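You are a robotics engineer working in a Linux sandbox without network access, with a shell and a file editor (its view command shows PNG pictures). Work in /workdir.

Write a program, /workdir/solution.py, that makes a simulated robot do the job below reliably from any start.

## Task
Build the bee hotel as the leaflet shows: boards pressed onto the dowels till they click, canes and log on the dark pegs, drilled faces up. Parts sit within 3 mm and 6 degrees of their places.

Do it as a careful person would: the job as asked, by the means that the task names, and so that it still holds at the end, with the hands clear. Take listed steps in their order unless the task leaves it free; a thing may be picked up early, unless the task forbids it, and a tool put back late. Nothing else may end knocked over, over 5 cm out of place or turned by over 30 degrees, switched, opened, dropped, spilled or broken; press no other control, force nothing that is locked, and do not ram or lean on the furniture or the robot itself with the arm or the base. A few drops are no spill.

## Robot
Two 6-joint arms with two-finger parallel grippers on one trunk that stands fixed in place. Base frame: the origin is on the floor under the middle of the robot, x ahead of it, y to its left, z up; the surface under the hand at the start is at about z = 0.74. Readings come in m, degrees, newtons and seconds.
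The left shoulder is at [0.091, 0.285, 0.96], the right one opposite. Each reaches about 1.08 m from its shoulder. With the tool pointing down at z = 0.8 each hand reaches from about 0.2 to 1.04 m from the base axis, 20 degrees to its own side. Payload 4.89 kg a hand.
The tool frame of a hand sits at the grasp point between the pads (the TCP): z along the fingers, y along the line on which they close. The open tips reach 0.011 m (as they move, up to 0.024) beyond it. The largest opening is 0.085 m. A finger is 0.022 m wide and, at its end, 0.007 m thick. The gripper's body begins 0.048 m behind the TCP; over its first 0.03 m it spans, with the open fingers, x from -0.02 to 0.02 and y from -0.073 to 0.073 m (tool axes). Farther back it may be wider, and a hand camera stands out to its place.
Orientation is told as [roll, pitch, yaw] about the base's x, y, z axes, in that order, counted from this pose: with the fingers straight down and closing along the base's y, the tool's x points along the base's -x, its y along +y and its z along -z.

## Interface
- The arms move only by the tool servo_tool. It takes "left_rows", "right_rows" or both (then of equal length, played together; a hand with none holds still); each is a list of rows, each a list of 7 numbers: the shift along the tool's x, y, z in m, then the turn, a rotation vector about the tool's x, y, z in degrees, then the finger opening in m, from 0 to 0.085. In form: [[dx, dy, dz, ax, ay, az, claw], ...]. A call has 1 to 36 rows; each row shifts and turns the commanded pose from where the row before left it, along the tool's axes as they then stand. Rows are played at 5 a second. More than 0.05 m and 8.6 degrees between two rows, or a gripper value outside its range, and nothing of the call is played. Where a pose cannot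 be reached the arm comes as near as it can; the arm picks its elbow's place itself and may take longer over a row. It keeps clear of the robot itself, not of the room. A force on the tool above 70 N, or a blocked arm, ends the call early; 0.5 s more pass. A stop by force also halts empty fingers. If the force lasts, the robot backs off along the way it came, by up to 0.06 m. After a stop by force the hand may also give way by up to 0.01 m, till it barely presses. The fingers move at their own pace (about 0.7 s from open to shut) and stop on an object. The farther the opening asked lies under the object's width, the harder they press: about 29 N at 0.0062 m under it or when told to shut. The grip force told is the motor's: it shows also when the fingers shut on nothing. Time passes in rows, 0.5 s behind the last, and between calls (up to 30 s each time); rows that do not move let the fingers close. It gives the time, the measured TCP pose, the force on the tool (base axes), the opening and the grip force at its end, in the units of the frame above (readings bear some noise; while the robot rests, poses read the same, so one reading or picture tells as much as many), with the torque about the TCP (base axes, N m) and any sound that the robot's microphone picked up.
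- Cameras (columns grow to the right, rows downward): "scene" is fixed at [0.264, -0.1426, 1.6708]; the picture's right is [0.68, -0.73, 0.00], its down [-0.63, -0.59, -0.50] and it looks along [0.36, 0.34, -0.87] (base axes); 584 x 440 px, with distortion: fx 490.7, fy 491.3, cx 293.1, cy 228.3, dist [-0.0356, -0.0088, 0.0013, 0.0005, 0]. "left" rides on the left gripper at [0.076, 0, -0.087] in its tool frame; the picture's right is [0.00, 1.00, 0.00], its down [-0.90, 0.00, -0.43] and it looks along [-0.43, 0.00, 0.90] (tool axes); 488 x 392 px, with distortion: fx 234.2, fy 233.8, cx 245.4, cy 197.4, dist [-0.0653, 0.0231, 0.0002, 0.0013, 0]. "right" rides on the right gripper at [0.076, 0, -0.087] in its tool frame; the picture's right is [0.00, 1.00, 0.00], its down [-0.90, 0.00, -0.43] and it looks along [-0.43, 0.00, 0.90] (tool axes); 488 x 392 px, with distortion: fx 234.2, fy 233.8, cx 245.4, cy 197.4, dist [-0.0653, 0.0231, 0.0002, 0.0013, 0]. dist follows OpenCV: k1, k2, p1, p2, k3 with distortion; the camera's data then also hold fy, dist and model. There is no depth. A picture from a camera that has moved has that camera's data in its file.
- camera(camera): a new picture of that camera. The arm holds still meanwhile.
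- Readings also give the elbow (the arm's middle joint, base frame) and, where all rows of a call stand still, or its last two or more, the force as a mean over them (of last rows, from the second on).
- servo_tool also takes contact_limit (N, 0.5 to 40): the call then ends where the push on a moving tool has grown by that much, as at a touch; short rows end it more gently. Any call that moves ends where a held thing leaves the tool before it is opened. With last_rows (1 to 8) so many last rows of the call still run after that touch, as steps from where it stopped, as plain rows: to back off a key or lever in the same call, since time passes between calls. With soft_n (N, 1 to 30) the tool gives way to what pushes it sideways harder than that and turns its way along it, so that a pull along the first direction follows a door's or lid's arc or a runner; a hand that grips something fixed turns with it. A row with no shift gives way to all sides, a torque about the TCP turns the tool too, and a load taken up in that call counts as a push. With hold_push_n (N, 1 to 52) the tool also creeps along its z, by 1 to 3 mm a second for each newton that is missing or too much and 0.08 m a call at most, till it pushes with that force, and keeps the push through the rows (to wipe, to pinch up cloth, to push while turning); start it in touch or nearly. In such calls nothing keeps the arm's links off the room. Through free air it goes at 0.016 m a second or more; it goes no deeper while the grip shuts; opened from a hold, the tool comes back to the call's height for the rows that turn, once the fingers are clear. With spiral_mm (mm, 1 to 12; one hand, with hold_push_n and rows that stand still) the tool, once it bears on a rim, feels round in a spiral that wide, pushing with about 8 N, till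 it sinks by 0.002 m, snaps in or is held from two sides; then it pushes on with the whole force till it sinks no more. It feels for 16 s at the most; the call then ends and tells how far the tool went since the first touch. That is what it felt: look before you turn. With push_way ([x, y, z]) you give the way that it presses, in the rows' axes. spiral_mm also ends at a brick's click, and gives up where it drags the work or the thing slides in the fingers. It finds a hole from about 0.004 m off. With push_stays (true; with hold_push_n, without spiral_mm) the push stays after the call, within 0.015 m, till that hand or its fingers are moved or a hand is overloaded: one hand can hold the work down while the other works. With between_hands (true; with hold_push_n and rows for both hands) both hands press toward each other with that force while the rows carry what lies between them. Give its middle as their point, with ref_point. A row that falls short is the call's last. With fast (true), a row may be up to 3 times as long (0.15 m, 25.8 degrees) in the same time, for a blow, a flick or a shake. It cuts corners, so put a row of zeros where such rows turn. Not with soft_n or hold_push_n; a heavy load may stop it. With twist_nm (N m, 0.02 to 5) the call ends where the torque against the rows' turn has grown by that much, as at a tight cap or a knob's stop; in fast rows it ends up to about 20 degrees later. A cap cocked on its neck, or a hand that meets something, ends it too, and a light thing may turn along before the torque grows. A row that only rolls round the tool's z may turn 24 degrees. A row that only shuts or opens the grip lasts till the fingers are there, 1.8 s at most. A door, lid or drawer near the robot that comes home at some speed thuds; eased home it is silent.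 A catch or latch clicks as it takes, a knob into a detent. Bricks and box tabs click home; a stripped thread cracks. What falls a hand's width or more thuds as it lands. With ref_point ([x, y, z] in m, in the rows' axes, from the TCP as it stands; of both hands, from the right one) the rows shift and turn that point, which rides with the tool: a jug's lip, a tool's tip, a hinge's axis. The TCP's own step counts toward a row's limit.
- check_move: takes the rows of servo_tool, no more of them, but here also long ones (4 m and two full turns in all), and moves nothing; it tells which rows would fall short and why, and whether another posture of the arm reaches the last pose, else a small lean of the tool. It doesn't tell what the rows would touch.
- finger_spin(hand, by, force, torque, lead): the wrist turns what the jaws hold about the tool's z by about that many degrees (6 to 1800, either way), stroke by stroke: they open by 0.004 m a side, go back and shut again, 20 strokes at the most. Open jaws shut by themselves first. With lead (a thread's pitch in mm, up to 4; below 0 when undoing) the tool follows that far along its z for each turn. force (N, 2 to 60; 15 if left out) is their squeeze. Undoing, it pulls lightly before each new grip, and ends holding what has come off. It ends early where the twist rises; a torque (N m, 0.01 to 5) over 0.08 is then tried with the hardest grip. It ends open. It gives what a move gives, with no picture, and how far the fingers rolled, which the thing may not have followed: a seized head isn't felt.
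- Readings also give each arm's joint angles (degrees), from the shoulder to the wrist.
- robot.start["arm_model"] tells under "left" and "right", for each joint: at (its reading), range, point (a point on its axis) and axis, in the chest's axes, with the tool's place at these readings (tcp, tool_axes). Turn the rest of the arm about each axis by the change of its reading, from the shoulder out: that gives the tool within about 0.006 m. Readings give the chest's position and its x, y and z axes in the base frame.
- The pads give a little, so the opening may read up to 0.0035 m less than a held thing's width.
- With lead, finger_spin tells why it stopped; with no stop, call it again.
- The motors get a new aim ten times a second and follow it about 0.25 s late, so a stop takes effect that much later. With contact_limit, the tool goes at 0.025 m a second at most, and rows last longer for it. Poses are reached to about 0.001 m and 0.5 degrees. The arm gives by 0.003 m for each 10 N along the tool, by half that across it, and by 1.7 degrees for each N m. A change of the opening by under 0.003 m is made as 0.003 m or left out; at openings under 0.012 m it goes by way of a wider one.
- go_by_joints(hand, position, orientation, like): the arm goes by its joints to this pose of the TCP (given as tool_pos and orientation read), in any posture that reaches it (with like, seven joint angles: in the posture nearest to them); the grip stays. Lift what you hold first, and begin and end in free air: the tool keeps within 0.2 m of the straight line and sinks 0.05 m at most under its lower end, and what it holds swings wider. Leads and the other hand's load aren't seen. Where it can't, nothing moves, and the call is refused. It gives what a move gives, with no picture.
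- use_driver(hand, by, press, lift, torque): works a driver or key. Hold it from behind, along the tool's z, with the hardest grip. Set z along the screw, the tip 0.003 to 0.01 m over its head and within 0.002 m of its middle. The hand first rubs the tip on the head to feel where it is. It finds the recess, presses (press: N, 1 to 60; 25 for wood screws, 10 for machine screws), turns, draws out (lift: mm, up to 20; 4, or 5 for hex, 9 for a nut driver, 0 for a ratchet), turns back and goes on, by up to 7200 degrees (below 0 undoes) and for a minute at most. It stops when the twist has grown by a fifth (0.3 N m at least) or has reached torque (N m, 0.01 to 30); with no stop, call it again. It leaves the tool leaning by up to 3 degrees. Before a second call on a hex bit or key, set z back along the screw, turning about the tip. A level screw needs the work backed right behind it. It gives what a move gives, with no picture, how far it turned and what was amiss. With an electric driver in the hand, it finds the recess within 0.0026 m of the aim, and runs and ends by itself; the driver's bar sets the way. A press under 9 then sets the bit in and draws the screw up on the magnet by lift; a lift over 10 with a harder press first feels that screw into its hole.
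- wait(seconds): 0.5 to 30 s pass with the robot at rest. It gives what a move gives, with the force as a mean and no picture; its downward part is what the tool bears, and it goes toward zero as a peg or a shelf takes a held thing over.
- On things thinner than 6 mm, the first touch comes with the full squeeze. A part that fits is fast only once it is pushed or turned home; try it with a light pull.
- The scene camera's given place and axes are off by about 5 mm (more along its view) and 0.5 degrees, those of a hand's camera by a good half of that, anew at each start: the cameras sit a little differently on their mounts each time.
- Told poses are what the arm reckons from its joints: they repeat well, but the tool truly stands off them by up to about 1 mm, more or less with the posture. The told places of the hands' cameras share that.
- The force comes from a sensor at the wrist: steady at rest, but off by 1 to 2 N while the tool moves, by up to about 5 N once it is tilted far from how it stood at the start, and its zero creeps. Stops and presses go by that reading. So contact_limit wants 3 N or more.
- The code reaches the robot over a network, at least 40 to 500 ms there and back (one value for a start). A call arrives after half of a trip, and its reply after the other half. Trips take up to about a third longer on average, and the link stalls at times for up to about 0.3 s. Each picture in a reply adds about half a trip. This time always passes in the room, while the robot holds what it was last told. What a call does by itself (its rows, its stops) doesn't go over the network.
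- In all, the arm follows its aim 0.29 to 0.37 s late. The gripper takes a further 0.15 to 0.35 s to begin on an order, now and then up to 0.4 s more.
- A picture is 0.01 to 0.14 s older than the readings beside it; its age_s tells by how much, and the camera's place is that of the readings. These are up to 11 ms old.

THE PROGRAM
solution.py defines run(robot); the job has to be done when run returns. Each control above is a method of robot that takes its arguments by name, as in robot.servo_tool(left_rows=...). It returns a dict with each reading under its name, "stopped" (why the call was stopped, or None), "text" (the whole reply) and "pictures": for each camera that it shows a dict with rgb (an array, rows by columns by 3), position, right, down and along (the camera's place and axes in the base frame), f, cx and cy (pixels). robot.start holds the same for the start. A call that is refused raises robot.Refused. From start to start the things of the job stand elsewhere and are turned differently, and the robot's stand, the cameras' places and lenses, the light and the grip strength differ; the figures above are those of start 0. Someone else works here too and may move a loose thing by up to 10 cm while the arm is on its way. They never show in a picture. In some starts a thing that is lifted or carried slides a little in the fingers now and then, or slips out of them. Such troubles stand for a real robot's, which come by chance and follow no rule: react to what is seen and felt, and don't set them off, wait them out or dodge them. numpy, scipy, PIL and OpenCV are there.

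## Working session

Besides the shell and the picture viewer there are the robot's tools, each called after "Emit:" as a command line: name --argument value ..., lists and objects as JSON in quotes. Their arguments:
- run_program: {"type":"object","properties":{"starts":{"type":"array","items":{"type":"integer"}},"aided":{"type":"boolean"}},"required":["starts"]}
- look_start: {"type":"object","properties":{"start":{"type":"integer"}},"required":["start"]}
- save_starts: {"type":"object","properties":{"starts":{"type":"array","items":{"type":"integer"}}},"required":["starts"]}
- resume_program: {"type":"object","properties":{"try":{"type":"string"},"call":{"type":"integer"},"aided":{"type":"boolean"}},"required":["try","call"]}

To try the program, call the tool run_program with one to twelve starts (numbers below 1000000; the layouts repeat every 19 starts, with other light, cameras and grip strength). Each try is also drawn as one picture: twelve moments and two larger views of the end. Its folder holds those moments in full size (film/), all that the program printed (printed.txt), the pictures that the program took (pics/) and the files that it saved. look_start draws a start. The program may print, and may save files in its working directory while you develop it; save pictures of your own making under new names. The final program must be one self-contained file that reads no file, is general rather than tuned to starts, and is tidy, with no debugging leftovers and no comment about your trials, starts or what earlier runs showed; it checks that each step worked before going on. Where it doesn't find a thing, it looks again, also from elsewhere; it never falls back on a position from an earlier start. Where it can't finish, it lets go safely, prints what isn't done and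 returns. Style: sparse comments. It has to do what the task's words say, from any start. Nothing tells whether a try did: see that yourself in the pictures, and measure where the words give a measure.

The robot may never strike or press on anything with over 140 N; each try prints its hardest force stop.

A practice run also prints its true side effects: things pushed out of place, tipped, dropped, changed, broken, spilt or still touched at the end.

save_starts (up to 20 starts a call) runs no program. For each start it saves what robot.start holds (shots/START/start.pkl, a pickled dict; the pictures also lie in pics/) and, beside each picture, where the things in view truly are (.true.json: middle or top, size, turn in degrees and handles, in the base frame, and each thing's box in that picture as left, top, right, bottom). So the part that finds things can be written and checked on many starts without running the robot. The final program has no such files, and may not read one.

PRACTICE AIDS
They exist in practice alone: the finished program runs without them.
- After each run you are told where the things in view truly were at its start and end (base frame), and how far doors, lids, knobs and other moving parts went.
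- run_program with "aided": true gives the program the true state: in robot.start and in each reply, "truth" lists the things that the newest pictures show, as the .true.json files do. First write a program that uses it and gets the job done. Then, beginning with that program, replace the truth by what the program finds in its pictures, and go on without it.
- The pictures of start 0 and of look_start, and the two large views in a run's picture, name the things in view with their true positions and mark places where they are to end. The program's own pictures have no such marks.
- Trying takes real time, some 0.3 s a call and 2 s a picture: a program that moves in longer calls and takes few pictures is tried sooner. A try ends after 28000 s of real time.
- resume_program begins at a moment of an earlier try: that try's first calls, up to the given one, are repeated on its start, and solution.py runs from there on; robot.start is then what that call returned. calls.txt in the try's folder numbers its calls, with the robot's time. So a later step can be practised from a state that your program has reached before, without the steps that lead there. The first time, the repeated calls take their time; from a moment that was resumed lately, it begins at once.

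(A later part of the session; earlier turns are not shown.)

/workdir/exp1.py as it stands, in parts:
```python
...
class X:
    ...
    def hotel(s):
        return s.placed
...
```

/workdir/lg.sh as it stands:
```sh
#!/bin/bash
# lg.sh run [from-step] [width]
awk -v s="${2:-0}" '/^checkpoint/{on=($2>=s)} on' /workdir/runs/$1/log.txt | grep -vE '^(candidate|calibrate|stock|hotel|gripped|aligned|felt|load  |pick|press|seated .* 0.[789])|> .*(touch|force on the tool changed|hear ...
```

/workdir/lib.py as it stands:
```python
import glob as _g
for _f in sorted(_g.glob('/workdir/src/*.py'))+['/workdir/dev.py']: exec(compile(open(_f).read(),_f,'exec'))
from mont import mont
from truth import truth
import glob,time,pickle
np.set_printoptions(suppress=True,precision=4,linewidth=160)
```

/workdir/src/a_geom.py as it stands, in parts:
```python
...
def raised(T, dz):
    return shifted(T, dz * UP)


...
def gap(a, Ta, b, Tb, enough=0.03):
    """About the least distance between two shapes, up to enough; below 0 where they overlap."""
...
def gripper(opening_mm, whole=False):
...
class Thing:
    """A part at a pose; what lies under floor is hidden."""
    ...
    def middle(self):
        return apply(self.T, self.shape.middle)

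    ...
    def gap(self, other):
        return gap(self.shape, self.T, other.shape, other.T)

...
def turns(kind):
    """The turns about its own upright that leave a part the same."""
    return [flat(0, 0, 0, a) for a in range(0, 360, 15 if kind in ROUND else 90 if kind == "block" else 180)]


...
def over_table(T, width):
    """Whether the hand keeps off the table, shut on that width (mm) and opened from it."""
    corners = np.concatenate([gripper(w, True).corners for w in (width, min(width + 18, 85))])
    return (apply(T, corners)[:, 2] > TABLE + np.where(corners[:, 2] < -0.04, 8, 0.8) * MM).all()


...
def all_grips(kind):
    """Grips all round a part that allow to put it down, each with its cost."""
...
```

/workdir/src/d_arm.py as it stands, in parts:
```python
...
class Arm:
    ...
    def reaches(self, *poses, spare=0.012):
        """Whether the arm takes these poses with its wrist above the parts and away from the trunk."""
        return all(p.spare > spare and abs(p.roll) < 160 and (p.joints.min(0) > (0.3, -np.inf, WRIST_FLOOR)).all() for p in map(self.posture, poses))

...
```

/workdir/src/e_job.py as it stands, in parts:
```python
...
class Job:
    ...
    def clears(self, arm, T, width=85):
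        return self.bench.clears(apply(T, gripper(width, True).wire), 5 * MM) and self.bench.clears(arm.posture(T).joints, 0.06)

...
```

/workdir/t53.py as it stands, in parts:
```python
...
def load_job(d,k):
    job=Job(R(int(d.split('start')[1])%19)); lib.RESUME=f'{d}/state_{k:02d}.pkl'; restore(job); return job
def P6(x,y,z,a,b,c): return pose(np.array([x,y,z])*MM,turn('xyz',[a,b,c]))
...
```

View /workdir/runs/035_start68/film.png

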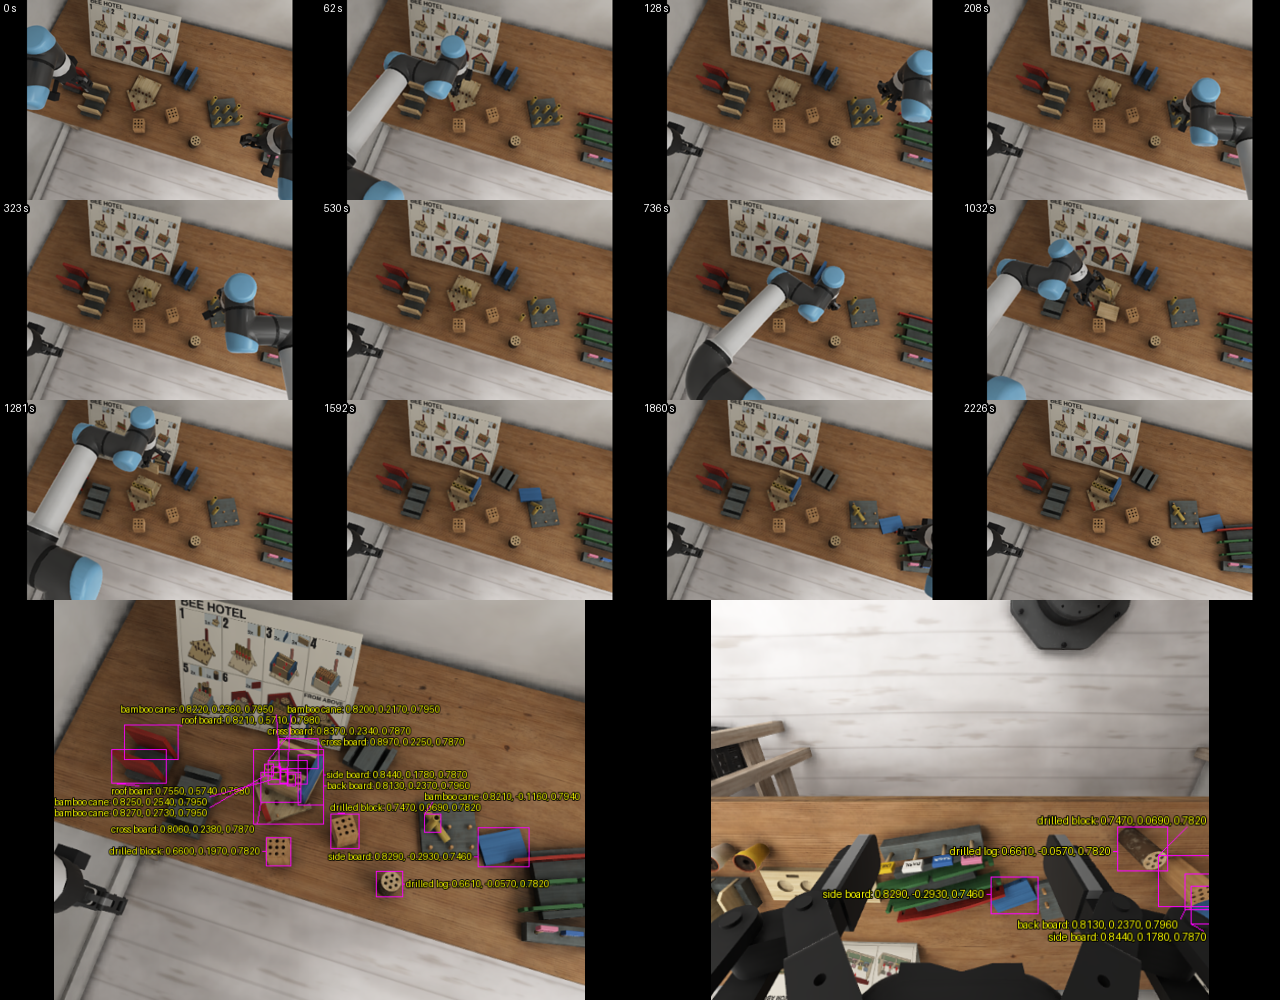

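```bash
cd /workdir; ls runs/035_start68/pics | tail -12; grep -n "grasp right side" -A4 runs/035_start68/log.txt | cut -c1-220 | head -60; grep -n "def all_grips" -B40 -A50 src/a_geom.py
```

```text
976_right.json
976_right.png
984_right.json
984_right.png
987_right.json
987_right.png
990_right.json
990_right.png
993_right.json
993_right.png
997_right.json
997_right.png
367:grasp right side [811.8 -288.7 761.7 | 0.00 -30.00 -65.37] 70 11.841
368-TROUBLE the right hand did not get hold of the side
369-stock cane [822.0 -115.6 752.4 | -0.00 0.02 8.00] 0.884
370-stray side [787.6 -311.4 746.6 | -90.00 -0.02 -63.92] 0.868 true [-0.1  0.6 -0.1] tilt 90
371-examine side [787.4 -310.9 746.0 | -90.00 0.00 -64.17] 0.889 [ 0.11 -0.  ] tilt 90.0 tint 0.886 True true [ 0.3  0.  -0.1] tilt 90
--
383:grasp right side [815.0 -287.5 761.7 | -0.00 30.00 115.83] 70 12.073
384-TROUBLE the right hand did not get hold of the side
385-stock cane [821.8 -115.9 752.8 | -0.02 0.05 8.00] 0.892
386-stock cane [858.3 -101.7 761.7 | 178.47 -90.00 -130.45] 0.907
387-stray side [854.3 -278.3 746.6 | 89.69 -0.03 -62.37] 0.924 true [-0.6 -0.7  0. ] tilt 90
--
394:grasp right side [827.2 -302.3 761.7 | 0.00 30.00 -62.64] 70 12.283
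395-      > 1919.4 right ['stopped in row 10 (right hand): the force on the tool changed by as much as was asked; the commanded pose now ']
396-TROUBLE the right hand met something on its way down
397-stock cane [821.9 -115.5 752.7 | -0.01 0.03 8.00] 0.868
398-stock cane [858.2 -101.4 761.3 | -18.48 -90.00 66.52] 0.927
--
408:grasp right side [827.3 -302.3 761.7 | -0.00 -30.00 117.40] 70 13.126
409-      > 1991.9 right ['stopped in row 10 (right hand): the force on the tool changed by as much as was asked; the commanded pose now ']
410-TROUBLE the right hand met something on its way down
411-stock cane [821.5 -115.8 752.5 | 0.01 0.04 8.00] 0.896
412-stock cane [858.1 -101.9 761.6 | -16.12 -89.99 64.09] 0.925
--
422:grasp right side [824.6 -293.7 757.1 | 0.00 0.00 -62.83] 70 13.249
423-TROUBLE the right hand did not get hold of the side
424-stock cane [821.7 -116.0 752.8 | -0.00 0.04 8.00] 0.907
425-stock cane [858.2 -101.7 761.4 | -70.53 -90.00 118.52] 0.942
426-stray side [797.1 -309.7 747.3 | 90.39 -0.15 117.64] 0.918 true [ 0.4 -1.1  0.1] tilt 90
--
434:grasp right side [828.0 -293.1 757.1 | -0.00 -0.00 117.34] 70 13.717
435-      > 2144.6 right ['stopped in row 12 (right hand): the force on the tool changed by as much as was asked; the commanded pose now ']
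436-TROUBLE the right hand met something on its way down
437-stock cane [821.7 -115.8 752.8 | -0.01 0.05 8.00] 0.894
438-stock cane [858.3 -101.6 761.5 | -162.32 -90.00 -149.66] 0.923
--
449:grasp right side [850.7 -334.4 761.7 | -0.00 30.00 -62.35] 70 13.418
450-      > 2219.1 right ['stopped in row 10 (right hand): the force on the tool changed by as much as was asked; the commanded pose now ']
451-TROUBLE the right hand met something on its way down
452-Traceback (most recent call last):
453-  File "solution.py", line 1705, in run
355-    if kind == "block":
356-        return [np.array([(x, y, 85) for x in xs for y in xs]) * MM for xs in ((-14, 0, 14), (-7, 7))]
357-    return [np.array([turn("z", a) @ (r, 0, 85) for a in range(0, 360, 20)]) * MM for r in (12.5, 18.5)]
358-
359-
360-# ---------------------------------------------------------------- grips: the tool's pose in the frame of a part
361-
362-WRIST = (0, 0, -0.242)
363-WRIST_FLOOR = 0.905
364-REGRIP = 6
365-
366-
367-def hold(kind, depth, along=0, lean=0):
368-    """A grip by the top, closing along the part's y. Given in mm."""
369-    _, width, height = SIZE[kind]
370-    return pose((along * MM, 0, (height - depth) * MM), turn("y", lean) @ DOWN) @ pose((0, 0, -tip(width * MM)))
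371-
372-
373-def breadth(kind, grip):
374-    return SIZE[kind][np.argmax(np.abs(grip[:3, 1]))]
375-
376-
377-def over_table(T, width):
378-    """Whether the hand keeps off the table, shut on that width (mm) and opened from it."""
379-    corners = np.concatenate([gripper(w, True).corners for w in (width, min(width + 18, 85))])
380-    return (apply(T, corners)[:, 2] > TABLE + np.where(corners[:, 2] < -0.04, 8, 0.8) * MM).all()
381-
382-
383-def stance(kind, grip):
384-    """How a part in that grip is best put down, and at what cost: upright, else one regrip from it, else two."""
385-    options = [(np.inf, None)]
386-    for regrips, axis, degrees in ((0, "y", 0), (1, "y", 90), (1, "y", -90), (2, "y", 180), (2, "x", 90), (2, "x", -90)):
387-        T = on_table(kind, turn(axis, degrees))
388-        lean = angle((T @ grip)[:3, 2], -UP)
389-        if apply(T @ grip, WRIST)[2] > WRIST_FLOOR + 3 * MM and over_table(T @ grip, breadth(kind, grip)):
390-            options.append((REGRIP * regrips + (lean / 40) ** 2, T))
391-    return min(options, key=lambda o: o[0])
392-
393-
394-@functools.lru_cache(None)
395:def all_grips(kind):
396-    """Grips all round a part that allow to put it down, each with its cost."""
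397-    shape, found = SHAPES[kind], []
398-    for roll in (0, 90, -90) if SIZE[kind][2] < 75 else (0,):
399-        frame = pose(shape.middle, turn("x", roll))
400-        length, width, height = np.round(np.abs(frame[:3, :3].T @ SIZE[kind])).astype(int)
401-        palm = Shape([box(36, width - 2, -45, -22)])
402-        spots = [(0, 14 - e / 2, e / 2 - 14, 7 - e / 4, e / 4 - 7) if e > 50 else (0,) for e in (length, height)]
403-        for x, z, degrees, beyond in itertools.product(*spots, range(0, 360, 15), (12, 5, 0, -2) if width > 12 else (12, 0)):
404-            grip = frame @ pose((x * MM, 0, z * MM), turn("y", degrees)) @ pose((0, 0, beyond * MM - tip(width * MM)))
405-            if gap(palm, grip, shape, np.eye(4), MM) > 0:
406-                found.append((grip, stance(kind, grip)[0] + (12 - beyond) / 10 + np.hypot(x, z) / 100))
407-    return [(grip, cost) for grip, cost in found if np.isfinite(cost)]
408-
```

```bash
cd /workdir; ls runs/035_start68/; ls runs/035_start68/pics | sort -n | awk -F_ '$1>790' | grep png | tr '\n' ' '; grep -n "" runs/035_start68/calls.txt | sed -n 800,830p | cut -c1-260
```

```text
calls.txt
film
film.png
log.txt
pics
printed.txt
solution.py
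state_00.pkl
state_01.pkl
state_02.pkl
state_03.pkl
state_04.pkl
state_05.pkl
state_06.pkl
state_07.pkl
state_08.pkl
state_09.pkl
truth.jsonl
791_right.png 794_right.png 797_right.png 800_right.png 804_left.png 807_left.png 810_left.png 813_left.png 816_left.png 819_left.png 875_right.png 878_right.png 888_right.png 892_right.png 895_right.png 898_right.png 909_right.png 912_right.png 915_right.png 918_right.png 921_right.png 925_right.png 928_right.png 931_right.png 934_right.png 937_right.png 940_right.png 943_right.png 954_right.png 957_right.png 961_right.png 964_right.png 967_right.png 970_right.png 973_right.png 976_right.png 984_right.png 987_right.png 990_right.png 993_right.png 997_right.png 1000_right.png 1003_right.png 1006_right.png 1015_right.png 1018_right.png 1021_right.png 1024_right.png 1027_right.png 1030_right.png 1033_right.png 1036_right.png 1047_right.png 1050_right.png 1053_right.png 1056_right.png 1059_right.png 1062_right.png 1065_right.png 1068_right.png 1076_right.png 1079_right.png 1082_right.png 1085_right.png 1089_right.png 1092_right.png 1095_right.png 1098_right.png 800:800 1599.5 s check_move
801:801 1599.7 s check_move
802:802 1599.9 s check_move
803:803 1600.1 s check_move
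804:804 1600.2 s check_move
805:805 1600.4 s check_move
806:806 1600.6 s check_move
807:807 1600.8 s check_move
808:808 1601.0 s check_move
809:809 1601.2 s check_move
810:810 1606.3 s servo_tool
811:811 1610.3 s servo_tool
812:812 1612.6 s servo_tool
813:813 1618.6 s servo_tool
814:814 1619.9 s servo_tool
815:815 1622.7 s servo_tool
816:816 1623.8 s wait
817:817 1624.0 s camera
818:818 1630.0 s servo_tool
819:819 1631.2 s wait
820:820 1631.4 s camera
821:821 1638.9 s servo_tool
822:822 1643.1 s servo_tool
823:823 1645.3 s servo_tool
824:824 1653.3 s servo_tool
825:825 1661.3 s servo_tool
826:826 1663.2 s servo_tool
827:827 1664.6 s servo_tool
828:828 1672.4 s servo_tool
829:829 1673.6 s wait
830:830 1673.7 s camera
```

```bash
cd /workdir; export OMP_NUM_THREADS=1; cat mont.py; python3 - <<'E'
import cv2,numpy as np
ims=[cv2.imread(f'runs/035_start68/pics/{n}_right.png') for n in (888,892,895,909,925,928)]
im=np.vstack([np.hstack(ims[:3]),np.hstack(ims[3:])]); cv2.imwrite('tmp/m.png',im)
E
```

```text
import cv2, numpy as np, sys
def mont(files,cols,out,scale=1.0,labels=None):
    ims=[cv2.imread(f) if isinstance(f,str) else f for f in files]
    h=max(i.shape[0] for i in ims); w=max(i.shape[1] for i in ims)
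    rows=(len(ims)+cols-1)//cols
    M=np.zeros((rows*h,cols*w,3),np.uint8)
    for k,i in enumerate(ims):
        i=i.copy()
        cv2.putText(i,str(labels[k]) if labels else str(k),(5,20),0,0.6,(0,255,255),2)
        M[k//cols*h:k//cols*h+i.shape[0],k%cols*w:k%cols*w+i.shape[1]]=i
    if scale!=1: M=cv2.resize(M,None,fx=scale,fy=scale,interpolation=cv2.INTER_AREA if scale<1 else cv2.INTER_CUBIC)
    cv2.imwrite(out,M)
```

View /workdir/tmp/m.png

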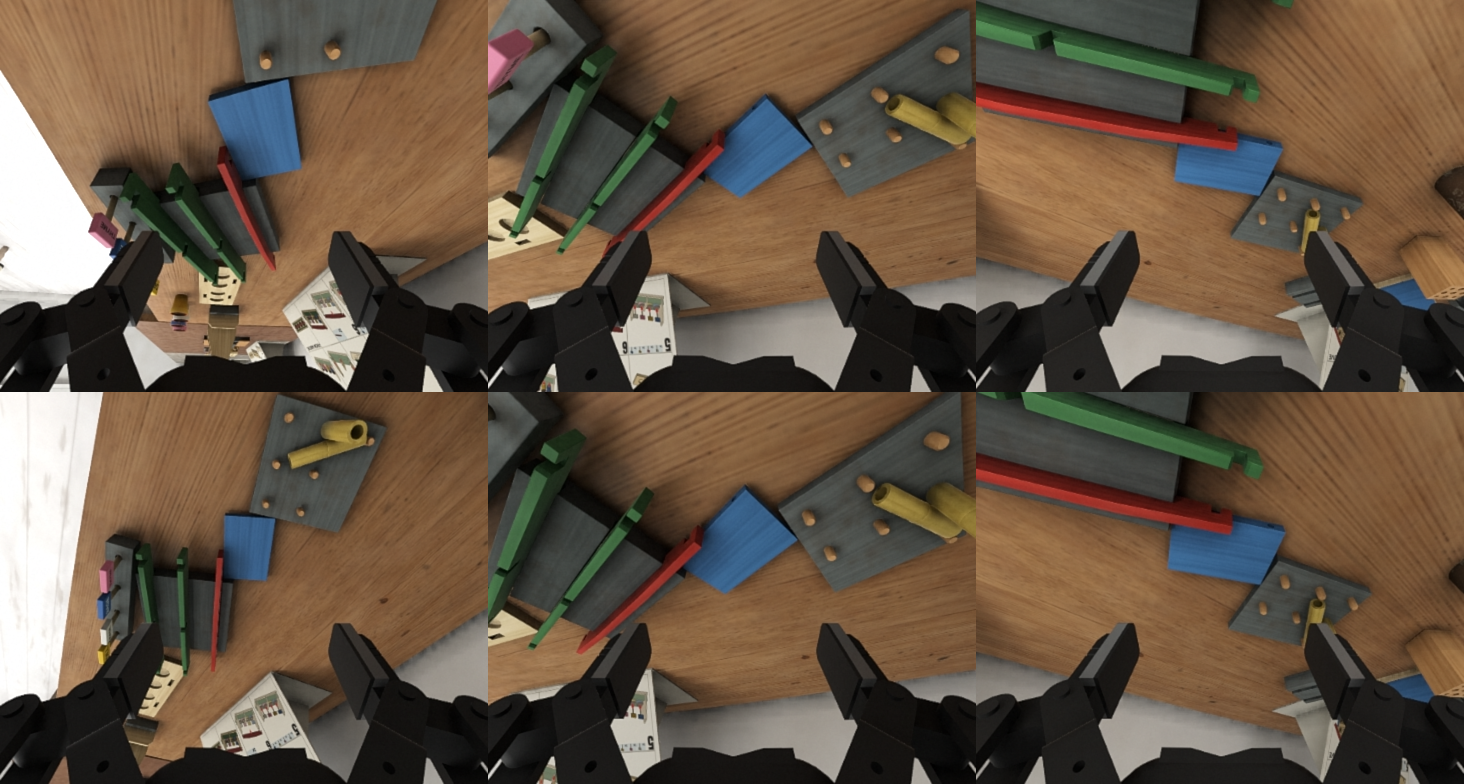

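```bash
cd /workdir; ./lg.sh 035_start64 12 190 | head -32; echo ....; ./lg.sh 035_start64 12 190 | grep -B8 "checkpoint 13"; echo; echo ---66; ./lg.sh 035_start66 11 190 | head -24
```

```text
checkpoint 12 call 613 log cpu 206
grasp right log [714.8 -180.2 819.3 | 0.00 -0.01 15.00] 44 0.05
      > 1339.7 right ['heard: thud']
DROPPED log [714.6 -181.0 950.3 | 179.90 0.20 -165.10]
TROUBLE let go on purpose
stray log [737.6 -175.1 763.1 | 91.99 1.28 106.90] 0.768 true [ 1.1  0.3 -0.9] tilt 90
examine log [737.1 -174.4 761.4 | 180.00 -90.00 16.36] 0.717 [-0.   -0.31] tilt 90.0 tint 0.776 True true [ 0.6 -0.7 -0.7] tilt 90
stray log [737.6 -175.1 763.2 | 91.98 1.12 106.89] 0.759 true [ 1.1  0.3 -0.9] tilt 90
grasp right log [746.3 -171.7 777.5 | -0.00 -15.00 16.36] 44 9.838
set_down [605.1 15.5 761.4 | -20.00 90.00 0.00] [614.2 18.8 778.1 | -0.00 -15.30 20.00]
load anew [-3.23 0.50 -1.69 | -0.52 -0.70 0.07] 0.838 0.779 [-0.03 0.04 0.75 | 0.01 -0.40 -0.02] true [-0.9  0.2 -0.4] tilt 90
examine log [601.1 19.8 761.4 | -159.27 -90.00 0.00] 0.687 [ 0.44 -0.37] tilt 90.0 tint 0.639 True true [ 0.6 -0.1  0.2] tilt 90
grasp right log [614.2 24.8 771.1 | 0.00 0.00 20.73] 44 6.344
set_down [590.1 15.5 761.4 | -20.00 90.00 0.00] [602.7 20.0 771.3 | 0.00 0.30 20.00]
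load anew [-4.03 0.58 -1.15 | -0.21 -0.09 -0.56] 0.808 0.677 [-0.44 0.02 0.28 | 0.03 -0.59 -0.00] true [-0.4  0.5  0. ] tilt 90
examine log [591.7 15.0 761.4 | -180.00 -90.00 20.89] 0.723 [ 0.42 -0.39] tilt 90.0 tint 0.628 True true [ 0.6  0.  -0.5] tilt 90
grasp right log [618.1 25.1 771.1 | -0.00 0.00 20.89] 44 6.2
set_down [590.1 15.5 761.4 | -20.00 90.00 0.00] [617.1 25.3 770.9 | 0.00 -0.20 20.00]
load anew [-4.85 0.78 -1.18 | 0.35 0.07 -0.55] 0.851 0.622 [-1.67 -0.00 -0.25 | 0.08 -0.62 0.04] true [-0.7 -0.8  0.3] tilt 90
examine log [590.5 17.8 761.4 | -159.93 -90.00 0.00] 0.721 [ 0.41 -0.36] tilt 90.0 tint 0.64 True true [ 0.6 -0.7 -0.2] tilt 90
grasp right log [603.6 22.6 771.1 | -0.00 0.00 20.07] 44 6.352
set_down [590.1 15.5 761.4 | -20.00 90.00 0.00] [603.2 20.2 771.4 | 0.00 -0.20 20.00]
load anew [-4.46 0.58 -0.91 | -0.14 -0.05 -0.57] 0.805 0.644 [-1.03 0.02 0.47 | 0.04 -0.54 -0.01] true [-0.6  0.1 -0.2] tilt 90
examine log [590.3 16.3 761.4 | -159.23 -90.00 0.00] 0.704 [ 0.42 -0.35] tilt 90.0 tint 0.647 True true [ 0.6  0.3 -0.1] tilt 90
grasp right log [616.7 26.3 771.1 | -0.00 0.00 20.77] 44 6.33
set_down [590.1 15.5 761.4 | -20.00 90.00 0.00] [617.5 25.4 771.8 | 0.00 0.00 20.00]
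load anew [-4.80 0.86 -1.03 | 0.48 0.13 -0.52] 0.86 0.622 [-1.43 -0.00 -0.06 | 0.07 -0.56 0.04] true [-1.  -0.2  0.6] tilt 90
examine log [593.6 10.8 761.4 | -159.63 -90.00 0.00] 0.73 [ 0.39 -0.35] tilt 90.0 tint 0.641 True true [ 0.6 -0.6 -0.2] tilt 90
grasp right log [620.0 20.6 771.1 | -0.00 0.00 20.37] 44 6.201
set_down [590.1 15.5 761.4 | -20.00 90.00 0.00] [616.5 25.1 770.8 | 0.00 -0.00 20.00]
load anew [-4.84 0.70 -0.91 | 0.22 0.02 -0.54] 0.835 0.648 [-1.52 -0.04 0.02 | 0.06 -0.74 0.06] true [-0.6 -0.5  0.3] tilt 90
examine log [590.6 16.6 761.4 | -159.57 -90.00 0.00] 0.718 [ 0.42 -0.35] tilt 90.0 tint 0.654 True true [ 0.6 -0.7 -0.2] tilt 90
....
load anew [-4.38 0.59 -1.43 | 0.01 -0.21 -0.51] 0.778 0.675 [-0.89 -0.03 0.03 | 0.07 -0.71 0.04] true [-0.9 -0.4 -0.4] tilt 90
examine log [593.7 7.1 761.4 | -159.85 -90.00 0.00] 0.752 [ 0.38 -0.41] tilt 90.0 tint 0.449 True true [ 0.6 -0.4 -0.4] tilt 90
grasp right log [656.1 26.0 775.3 | 17.19 28.88 28.65] 44 5.657
set_down [645.0 45.0 740.0 | 0.00 0.00 100.00] [647.6 30.1 805.6 | 0.00 -59.83 100.00]
load anew [-0.73 -0.35 1.07 | 0.06 0.80 0.18] 0.756 0.568 [-0.95 -0.25 0.77 | -0.05 0.06 0.00] true [-0.5  0.2 -0.6] tilt 0
examine log [644.3 45.1 740.0 | -0.00 -0.00 77.35] 0.832 [ 3.68 -0.01] tilt 0.0 tint 0.442 True true [-0.2  0.3 -0.5] tilt 0
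grasp left log [644.1 44.3 818.7 | 0.00 0.00 -27.65] 44 0.051
load anew [-0.72 -0.12 1.70 | 0.10 0.11 0.00] 0.739 0.724 [-0.59 0.05 1.51 | 0.15 0.11 0.00] true [-0.3  0.5  0.1] tilt 0
checkpoint 13 call 1934 cane cpu 907

---66
checkpoint 11 call 528 block cpu 158
grasp right block [910.7 -173.1 816.7 | 0.02 -15.04 9.44] 47 0.541
set_down [705.0 15.0 740.0 | 0.00 0.00 20.00] [700.2 13.3 817.8 | 0.00 -14.86 20.00]
load anew [1.17 -0.12 -0.31 | 0.36 -0.23 0.09] 0.871 0.87 [-0.10 -0.17 -0.01 | 0.28 0.23 0.13] true [0.6 0.2 0.9] tilt 1
      > 990.8 right ['heard: thud, thud']
DROPPED block [699.9 14.0 949.9 | -179.60 15.00 -160.20]
TROUBLE let go on purpose
stray block [586.7 -22.8 764.0 | 89.61 0.10 101.10] 0.823 true [-0.3 -1.3 -0.5] tilt 90
examine block [669.7 -7.2 763.5 | 90.00 -0.00 -79.31] 0.8 [-0.13  0.74] tilt 90.0 tint 0.762 True true [-0.1 -0.5 -0.1] tilt 90
stray block [586.7 -22.8 764.0 | 89.61 0.10 101.10] 0.823 true [-0.3 -1.3 -0.5] tilt 90
find_hotel [0.79, 0.23, 0.31, 0.19, 0.23, 0.79]
stray log [1169.6 538.6 767.6 | -48.72 73.33 62.91] 0.556 
grasp right block [595.2 -22.0 771.5 | -0.00 -30.00 10.77] 47 4.16
set_down [690.0 135.0 740.0 | 0.00 0.00 -60.00] [694.0 128.0 815.8 | 0.00 59.70 -60.00]
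load anew [-1.23 0.02 -1.20 | 0.52 0.28 -0.47] 0.948 0.939 [-1.19 -0.11 -1.06 | 0.34 0.30 -0.37] true [0.  0.4 0.5] tilt 1
examine block [691.1 134.7 740.0 | -0.00 -0.00 -59.96] 0.907 [ 4.01 -0.01] tilt 0.0 tint 0.643 True true [-0.4  0.1 -0.5] tilt 0
grasp left block [691.4 134.6 826.2 | -0.00 0.00 30.01] 47 0.36
load anew [1.00 -0.41 1.48 | -0.16 -0.49 -0.08] 0.898 0.883 [0.92 -0.15 1.49 | -0.01 -0.44 0.01] true [-0.3 -0.3 -0.1] tilt 0
tipped [-0.3 -0.9  0. ]
checkpoint 12 call 672 log cpu 325
TROUBLE no log is to be seen
stray log [799.1 522.1 769.0 | 89.56 -1.40 2.32] 0.433 
find_hotel [0.82, 0.21, 0.17, 0.2, 0.2, 0.83]
stray log [680.9 -343.7 755.0 | 93.06 -0.14 0.37] 0.56 
```

```bash
cd /workdir; ./lg.sh 035_start65 15 190 | head -24; echo; echo ---61; awk '/^checkpoint/{on=($2>=15)} on' runs/035_start61/log.txt | grep -vE '^(candidate|calibrate|stock|gripped|pick|stray)' | cut -c1-170 | head -90
```

```text
checkpoint 15 call 928 roof cpu 297
grasp left roof [672.0 644.5 855.5 | -0.01 -0.00 -56.71] 12 0.742
load anew [-0.40 0.71 0.11 | 0.36 0.14 0.07] 0.883 0.898 [-0.38 0.39 0.05 | 0.20 0.25 0.00] true [-0.4  0.4 -1.1] tilt 0
      > 1995.0 left ['heard: thud']
DROPPED roof [780.4 362.2 978.9 | -179.90 0.30 126.70]
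TROUBLE let go on purpose
seated [-0.12 -2.24 -0.04 | 1.21 0.38 1.45] 0.396 5.666 true [-16.7  17.6 -14. ] tilt 90
seated [-0.26 0.35 0.24 | -0.23 0.63 -0.28] 0.352 1.523 true [-16.2  17.1 -14. ] tilt 90
seated [0.62 -1.01 -0.55 | 1.46 -0.91 0.44] 0.507 4.324 true [-16.   17.1 -14. ] tilt 90
examine roof [808.5 334.5 742.1 | 6.23 -1.66 -52.79] 0.53 [ 0.01 -0.13 -1.19 -0.13] tilt 6.448 tint 0.636 True true [-3.1 16.5 -5.5] tilt 90
stray roof [797.9 331.6 833.5 | -154.82 0.25 -52.51] 0.916 true [-0.  -0.3  0.4] tilt 90
examine roof [784.6 384.4 787.9 | -90.21 -64.74 -142.32] 0.92 [-1.69  0.68  0.01 -0.11] tilt 90.091 tint 0.579 True true [ 0.1 -0.2 -0.2] tilt 90
stray roof [797.9 331.6 833.5 | 154.83 -0.24 127.49] 0.915 true [0.  0.3 0.4] tilt 90
ledges [(np.float64(0.14), 'right', 30), (np.float64(0.17), 'left', -60), (np.float64(0.19), 'left', -60), (np.float64(0.22), 'left', -60), (np.float64(0.24), 'left', -60), (np.float64(0.26)
slide left [815.0 344.7 825.6 | 180.00 0.00 -150.00] [889.0 396.0 825.6 | 180.00 0.00 -150.00] 0.213
slid [888.9 394.2 765.1 | -180.00 0.10 -150.20] [-0.2  0.  -1.8]
examine roof [803.8 353.6 854.8 | -178.39 3.44 -87.19] 0.286 [ 0.01  0.    0.57 -0.45] tilt 176.199 tint 0.623 True true [13.2 -9.9 17.5] tilt 90
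TROUBLE the roof has not followed the fingers
stray roof [796.6 332.5 831.3 | 152.09 0.05 123.31] 0.944 true [-0.2 -0.4 -0. ] tilt 90
examine roof [789.1 387.0 787.2 | 90.26 62.03 33.58] 0.895 [-1.39 -0.14  0.01  0.73] tilt 90.122 tint 0.647 True true [-0.2 -0.6 -0.1] tilt 90
stray roof [796.6 332.5 831.3 | 152.09 0.05 123.31] 0.944 true [-0.2 -0.4 -0. ] tilt 90
slide left [816.6 345.2 823.6 | 180.00 0.00 -150.00] [889.0 396.0 823.6 | 180.00 0.00 -150.00] 0.257
slid [887.8 396.6 764.5 | 180.00 -0.20 -150.20] [-3.9  0.5  3.6]
examine roof [820.7 331.4 743.0 | -1.75 3.23 89.91] 0.284 [ 0.01 -0.   -1.87 -0.39] tilt 3.677 tint 0.657 True true [11.   3.4 -5.2] tilt 90

---61
checkpoint 15 call 836 roof cpu 272
grasp left roof [651.7 568.9 855.5 | -0.02 -0.01 103.98] 12 0.645
      > 1590.7 left ['heard: thud']
DROPPED roof [669.4 257.7 979.3 | 179.80 -0.40 -166.00]
TROUBLE let go on purpose
examine roof [607.1 324.6 746.0 | 90.00 0.00 -77.22] 0.892 [-0.23 -0.24 -0.   -0.23] tilt 90.0 tint 0.9 True true [-0.5 -0.   0.2] tilt 90
grasp left roof [715.4 585.4 855.5 | -0.01 -0.00 104.04] 12 0.654
load anew [-0.70 -0.32 0.20 | -0.09 0.18 -0.18] 0.911 0.912 [-0.65 -0.09 0.17 | -0.00 0.16 -0.07] true [-1.  -0.4 -0.9] tilt 0
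load  [0.35 -0.36 -4.02 | -0.18 -0.23 -0.17] 0.916 0.594 [0.03 -0.12 -1.25 | -0.05 0.01 -0.04] true [ 0.4  0.1 -4.4] tilt 0
SLID
load anew [0.32 -0.10 -4.10 | -0.04 -0.19 -0.20] 0.95 0.643 [-0.05 0.05 -0.50 | 0.05 0.14 -0.07] true [-0.6  0.2 -4.8] tilt 0
load  [0.06 -0.31 0.04 | -0.17 -0.05 0.02] 0.932 0.93 [0.05 -0.20 0.06 | -0.11 -0.04 0.02] true [ 0.1  0.4 -0.2] tilt 0
hotel [632.4 149.3 752.9 | 0.08 -0.10 149.27] 0.878
load  [2.43 0.02 -1.31 | 0.04 -1.03 -0.05] 0.778 0.764 [1.07 0.09 -0.59 | 0.09 -0.43 -0.01] true [-0.1 -0.1 -0.6] tilt 0
hotel [632.3 149.9 753.0 | -0.13 0.05 149.54] 0.835
aligned [0.26 0.26 0.05 | -0.14 -0.23 -0.20] free 0.004
felt 1 4.048 [ 0.4 -1.  -1.1]
      > 1700.3 left ['stopped in row 7 (left hand): the force on the tool changed by as much as was asked; the commanded pose now li']
press touch 1.817
      > 1702.2 left ['heard: snap']
pressed 28 0.417 1
hotel [632.3 149.2 753.5 | -0.04 0.03 149.49] 0.833
seated [-0.12 -0.07 0.67 | 0.05 -0.09 0.43] 0.995 0.871 true [-0.  -0.7  0. ] tilt 0
checkpoint 16 call 909 roof cpu 291
ledges [(np.float64(0.14), 'right', 30), (np.float64(0.17), 'left', -60), (np.float64(0.19), 'left', -60), (np.float64(0.22), 'left', -60), (np.float64(0.24), 'left', -60
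slide left [558.4 313.5 775.7 | 180.00 0.00 180.00] [553.0 312.0 775.7 | 180.00 0.00 180.00] 0.027
      > 1727.0 left ['stopped in row 9 (left hand): the force on the tool changed by as much as was asked; the commanded pose now li']
slid [554.5 312.6 776.0 | 179.80 0.20 -179.90] [3.  0.1 6.4]
ledge left [511.0 348.8 746.0 | -90.00 0.00 -150.00] true [-0.6 -0.  -3.7] tilt 90
set_down [725.0 315.0 790.0 | -180.00 90.00 0.00] [640.5 315.0 834.8 | -0.00 -16.92 0.00]
load anew [0.83 0.01 -1.00 | 0.02 -1.16 -0.20] 0.958 0.755 [0.16 -0.01 -0.66 | 0.00 0.05 -0.14] true [-0.9 -0.5  0.1] tilt 89
      > 1773.0 left ['stopped in row 10 (left hand): the force on the tool changed by as much as was asked; the commanded pose now l']
examine roof [674.8 314.5 740.0 | -0.00 0.00 179.68] 0.892 [-0.   -1.97 -0.3   0.01] tilt 0.0 tint 0.835 True true [-0.2 -0.5 -0. ] tilt 90
grasp left roof [674.8 314.5 847.0 | 0.00 -0.00 -0.23] 12 0.025
load anew [-0.05 -0.72 0.68 | -0.41 -0.17 -0.02] 0.906 0.925 [0.04 -0.37 0.59 | -0.21 -0.20 0.01] true [-0.2 -0.8 -0.3] tilt 90
load  [0.08 -0.07 0.01 | -0.05 -0.07 -0.10] 0.94 0.953 [0.07 -0.01 0.00 | -0.02 -0.06 -0.06] true [-0.2  0.1 -0.8] tilt 90
hotel [632.3 149.2 752.9 | 0.08 -0.09 149.55] 0.768
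load  [0.14 0.01 -0.01 | 0.07 -0.07 -0.21] 0.857 0.85 [0.15 0.05 -0.01 | 0.04 -0.07 -0.07] true [ 0.  -0.6 -0.3] tilt 90
hotel [632.6 149.2 752.8 | 0.26 0.16 149.38] 0.776
aligned [0.28 0.09 0.39 | -0.11 0.20 0.13] free 0.004
      > 1839.0 left ['stopped in row 4 (left hand): the force on the tool changed by as much as was asked; the commanded pose now li']
felt 1 14.694 [ 0.3 -0.3 -0.5]
      > 1856.3 left ['the left tool went since the first touch: [-0.0027, -0.0004, -0.001]']
spiral 13.494 [ 1.1 -2.2  5. ]
      > 1857.5 left ['stopped in row 3 (left hand): the force on the tool changed by as much as was asked; the commanded pose now li']
TROUBLE the roof does not go in
set_down [675.0 45.0 740.0 | 0.00 0.00 20.00] [675.1 45.0 845.9 | 0.21 0.50 19.99]
load anew [0.41 0.58 1.11 | 0.42 0.02 -0.16] 0.925 0.907 [0.36 0.27 0.87 | 0.20 0.06 -0.09] true [0.3 0.1 0.6] tilt 90
      > 1875.8 left ['stopped in row 11 (left hand): the force on the tool changed by as much as was asked; the commanded pose now l']
grasp left roof [674.9 45.4 847.0 | 0.00 0.00 19.90] 12 0.337
load anew [-0.18 0.03 0.79 | 0.11 -0.33 -0.06] 0.942 0.928 [-0.15 0.07 0.69 | 0.10 -0.27 -0.01] true [-0.6 -0.   0.2] tilt 90
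load  [0.01 0.25 0.10 | 0.16 -0.08 -0.10] 0.938 0.938 [0.01 0.17 0.08 | 0.10 -0.07 -0.05] true [-0.2 -0.1 -0.7] tilt 90
hotel [637.2 144.8 752.5 | 0.06 0.04 150.47] 0.788
load  [0.20 0.30 0.01 | 0.19 -0.17 -0.11] 0.933 0.934 [0.16 0.19 0.01 | 0.12 -0.15 -0.06] true [ 0.3  0.2 -0.9] tilt 89
hotel [636.6 145.0 752.6 | 0.06 -0.06 150.43] 0.782
load  [0.33 0.28 -0.18 | 0.25 -0.23 -0.28] 0.853 0.888 [0.29 0.23 -0.11 | 0.15 -0.22 -0.08] true [ 0.1 -0.  -0.8] tilt 90
hotel [637.2 145.0 752.9 | 0.26 0.22 150.34] 0.782
aligned [-0.23 -0.18 -0.10 | -0.30 -0.07 0.15] free 0.004
      > 1921.2 left ['stopped in row 4 (left hand): the force on the tool changed by as much as was asked; the commanded pose now li']
felt 1 14.499 [0.1 0.1 0.1]
      > 1938.6 left ['the left tool went since the first touch: [-0.0034, -0.0007, -0.001]']
spiral 13.49 [ 2.3 -2.6  5.2]
      > 1939.8 left ['stopped in row 3 (left hand): the force on the tool changed by as much as was asked; the commanded pose now li']
TROUBLE the roof does not go in
set_down [690.0 45.0 740.0 | 0.00 0.00 20.00] [691.6 45.7 846.7 | -0.10 0.17 20.01]
load anew [0.03 0.50 0.98 | 0.36 0.28 -0.21] 0.96 0.971 [-0.01 0.35 0.93 | 0.23 0.30 -0.09] true [0.4 0.3 0.7] tilt 90
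      > 1957.6 left ['stopped in row 10 (left hand): the force on the tool changed by as much as was asked; the commanded pose now l']
grasp left roof [689.4 44.7 847.0 | 0.00 0.00 19.84] 12 0.334
      > 1971.6 left ['stopped in row 4 (left hand): the held thing left the tool; the commanded pose is now the measured one']
TROUBLE the roof left the left hand
examine roof [737.5 63.1 790.0 | 20.02 -90.00 0.00] 0.894 [ 0.01 -0.34 -1.89  0.3 ] tilt 90.0 tint 0.586 True true [-0.   0.1  0.5] tilt 90
grasp right roof [679.2 41.9 846.8 | 0.00 -30.00 20.02] 12 5.546
set_down [615.0 -15.0 740.0 | 0.00 0.00 -80.00] [624.8 -70.5 802.5 | 0.00 59.80 -80.00]
load anew [-4.91 -0.10 -1.01 | 0.05 0.92 -0.08] 0.884 0.41 [-0.72 0.00 -0.64 | 0.08 0.03 0.03] true [-2.7  0.5 -0.4] tilt 1
      > 2062.0 right ['stopped in row 11 (right hand): the force on the tool changed by as much as was asked; the commanded pose now ']
examine roof [614.0 -16.4 740.0 | 0.00 -0.00 -80.15] 0.915 [ 0.01 -0.34 -2.   -0.07] tilt 0.0 tint 0.63 True true [-0.4  0.  -0. ] tilt 0
grasp left roof [613.9 -16.8 847.0 | 0.00 -0.00 -79.98] 12 0.441
load anew [-0.51 0.00 0.73 | 0.10 -0.20 -0.04] 0.903 0.88 [-0.51 0.09 0.58 | 0.13 0.24 -0.02] true [-0.7  0.4 -0.1] tilt 1
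load  [0.02 0.44 0.14 | 0.26 -0.42 -0.09] 0.933 0.921 [0.01 0.21 -0.01 | 0.12 0.03 -0.05] true [ 0.1  0.1 -0.8] tilt 0
hotel [641.1 141.7 752.4 | 0.08 0.08 151.05] 0.794
load  [0.13 -0.02 0.07 | -0.01 -0.47 -0.10] 0.916 0.894 [0.03 0.03 -0.01 | 0.01 0.01 -0.06] true [ 0.2  0.2 -0.3] tilt 0
hotel [641.1 141.8 752.8 | 0.05 -0.05 151.05] 0.76
load  [0.44 0.07 -0.11 | 0.09 -0.63 -0.26] 0.929 0.872 [0.30 0.14 -0.10 | 0.08 -0.14 -0.09] true [ 0.2  0.5 -0.7] tilt 0
hotel [641.1 141.9 752.9 | 0.25 0.12 150.89] 0.754
aligned [0.06 0.32 -1.01 | 0.03 0.04 -0.21] free 0.004
felt 1 4.287 [ 0.8  0.5 -1.4]
      > 2141.7 left ['stopped in row 7 (left hand): the force on the tool changed by as much as was asked; the commanded pose now li']
press touch 1.817
      > 2143.7 left ['heard: snap']
pressed 28 0.517 1
```

```bash
cd /workdir; export OMP_NUM_THREADS=1; cat t53.py | head -40; ls runs/035_start65/pics | sort -n | awk -F_ '$1>1020' | grep png | head -24 | tr '\n' ' '
```

```text
from lib import *
import lib; lib.note=lambda *a:None
class R:
    def __init__(s,n): s.start=pickle.load(open(f'shots/{n}/start.pkl','rb'))
def load_job(d,k):
    job=Job(R(int(d.split('start')[1])%19)); lib.RESUME=f'{d}/state_{k:02d}.pkl'; restore(job); return job
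def P6(x,y,z,a,b,c): return pose(np.array([x,y,z])*MM,turn('xyz',[a,b,c]))
def draw(job,extra=(),out='tmp/m.png',way=()):
    b=job.bench; im=np.uint8(np.clip(128+b.rooms*2000,0,255)); im=cv2.cvtColor(im,cv2.COLOR_GRAY2BGR); im[b.heights>0,0]=255
    for t,c in [(t,(0,0,255)) for t in job.things]+[(t,(0,160,0)) for t in job.racks]+[(t,(0,200,255)) for t in extra]:
        for p in (apply(t.T,t.shape.wire)[:,:2]-BENCH[0])/CELL: cv2.circle(im,(int(p[1]),int(p[0])),1,c,-1)
    for P in way:
        p=(P-BENCH[0])/CELL; cv2.circle(im,(int(p[1]),int(p[0])),3,(255,0,255),-1)
    cv2.imwrite(out,im[::-1,::-1])
def board_cases():
    for name,k,T,known,racks,bench in pickle.load(open('tmp/boards.pkl','rb')):
        job=Job(R(int(name.split('.')[0]))); b=job.bench=Bench.__new__(Bench); b.rooms,b.heights,b.front,b.end=bench; b.cells=grid(BENCH,TABLE,CELL)
        job.hotel=Thing(*known[0]); job.loose=[Thing(*t) for t in known[1:]]; job.racks=[Thing(*t) for t in racks]
        yield name,job,Thing(k,T)
if __name__=='__main__':
    ims=[]
    for name,job,th in board_cases():
        if th.upright: continue
        job.loose.append(th); t0=time.time(); way=job.way_out(th); t1=time.time()
        g=job.grasps([th],[job.left,job.right],all_grips(th.kind)); print(name,th.kind,len(way),'%.1f %.1f'%(t1-t0,time.time()-t1),[round(x.cost,1) for x in g[:2]])
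        draw(job,[th],way=way); im=cv2.imread('tmp/m.png')[60:,:700]; cv2.putText(im,'%s %s slope %.0f %s'%(name,th.kind,90-abs(90-angle(th.T[:3,1],UP)),bool(g)),(10,30),0,1,(0,0,255),2); ims.append(cv2.resize(im,None,fx=.55,fy=.55,interpolation=cv2.INTER_AREA))
    while len(ims)%5: ims.append(ims[0]*0)
    cv2.imwrite('tmp/m.png',np.vstack([np.hstack(ims[i:i+5]) for i in range(0,len(ims),5)]))
1021_left.png 1024_left.png 1027_left.png 1031_left.png 1034_left.png 1037_left.png 1040_left.png 1043_left.png 1046_left.png 1049_left.png 1052_left.png 1102_left.png 1105_left.png 1109_left.png 1112_left.png 1117_left.png 1120_left.png 1123_left.png 1126_left.png 1129_left.png 1132_left.png 1135_left.png 1138_left.png 1147_left.png 
```

```bash
cd /workdir; export OMP_NUM_THREADS=1; python3 - <<'E'
import cv2,numpy as np
ims=[cv2.imread(f'runs/035_start65/pics/{n}_left.png') for n in (1031,1034,1037,1043,1046,1052)]
im=np.vstack([np.hstack(ims[:3]),np.hstack(ims[3:])]); cv2.imwrite('tmp/m.png',im)
E
cat > t57.py <<'E'
from t53 import *
job=load_job('runs/035_start65',15)
th=Thing('roof',P6(784.6,384.4,787.9,-90.21,-64.74,-142.32))
job.loose=[t for t in job.loose if np.linalg.norm(t.middle[:2]-(0.672,0.645))>0.01]+[th]
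print([ (t.kind,t.middle) for t in job.loose], th.gap(job.hotel), th.T[:3,:3])
import collections
why=collections.Counter()
for spin,(grip,cost) in itertools.product(turns('roof'),all_grips('roof')):
    _,across,down=(th.T@spin)[2,:3]@grip[:3,:3]
    if down<-0.65 and abs(across)<0.75:
        T=th.T@spin@grip; arm=job.left
        top=raised(T,0.135)
        r=(over_table(T,12),arm.reaches(T,top),job.clears(arm,T,30),round(gap(gripper(30,True),T,job.hotel.shape,job.hotel.T,0.008)*1000))
        why[r]+=1
print(why)
E
python3 t57.py
```

```text
[('roof', array([0.7262, 0.6805, 0.7985])), ('roof', array([0.815 , 0.3447, 0.7878]))] -0.0008557620958108275 [[-0.3377 -0.718   0.6086]
 [-0.2608 -0.5499 -0.7935]
 [ 0.9044 -0.4267 -0.0016]]
Counter({(np.True_, True, np.True_, -8): 36, (np.True_, True, np.True_, -6): 28, (np.True_, True, np.True_, -18): 26, (np.True_, True, np.True_, -7): 20, (np.True_, True, np.True_, -17): 14, (np.True_, True, np.True_, -21): 13, (np.True_, True, np.True_, -22): 13, (np.True_, True, np.True_, -20): 12, (np.True_, True, np.True_, -14): 6, (np.True_, True, np.True_, -5): 6, (np.True_, True, np.True_, -16): 6, (np.True_, True, np.True_, -19): 4, (np.True_, True, np.True_, -9): 4, (np.True_, True, np.True_, -15): 4, (np.True_, True, np.True_, -12): 4, (np.True_, True, np.True_, -13): 4, (np.False_, True, np.False_, -21): 3, (np.False_, True, np.False_, -18): 2, (np.True_, True, np.True_, -4): 2, (np.True_, True, np.True_, -11): 2, (np.False_, True, np.False_, -30): 1, (np.False_, True, np.False_, -20): 1, (np.False_, False, np.False_, -20): 1})
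```

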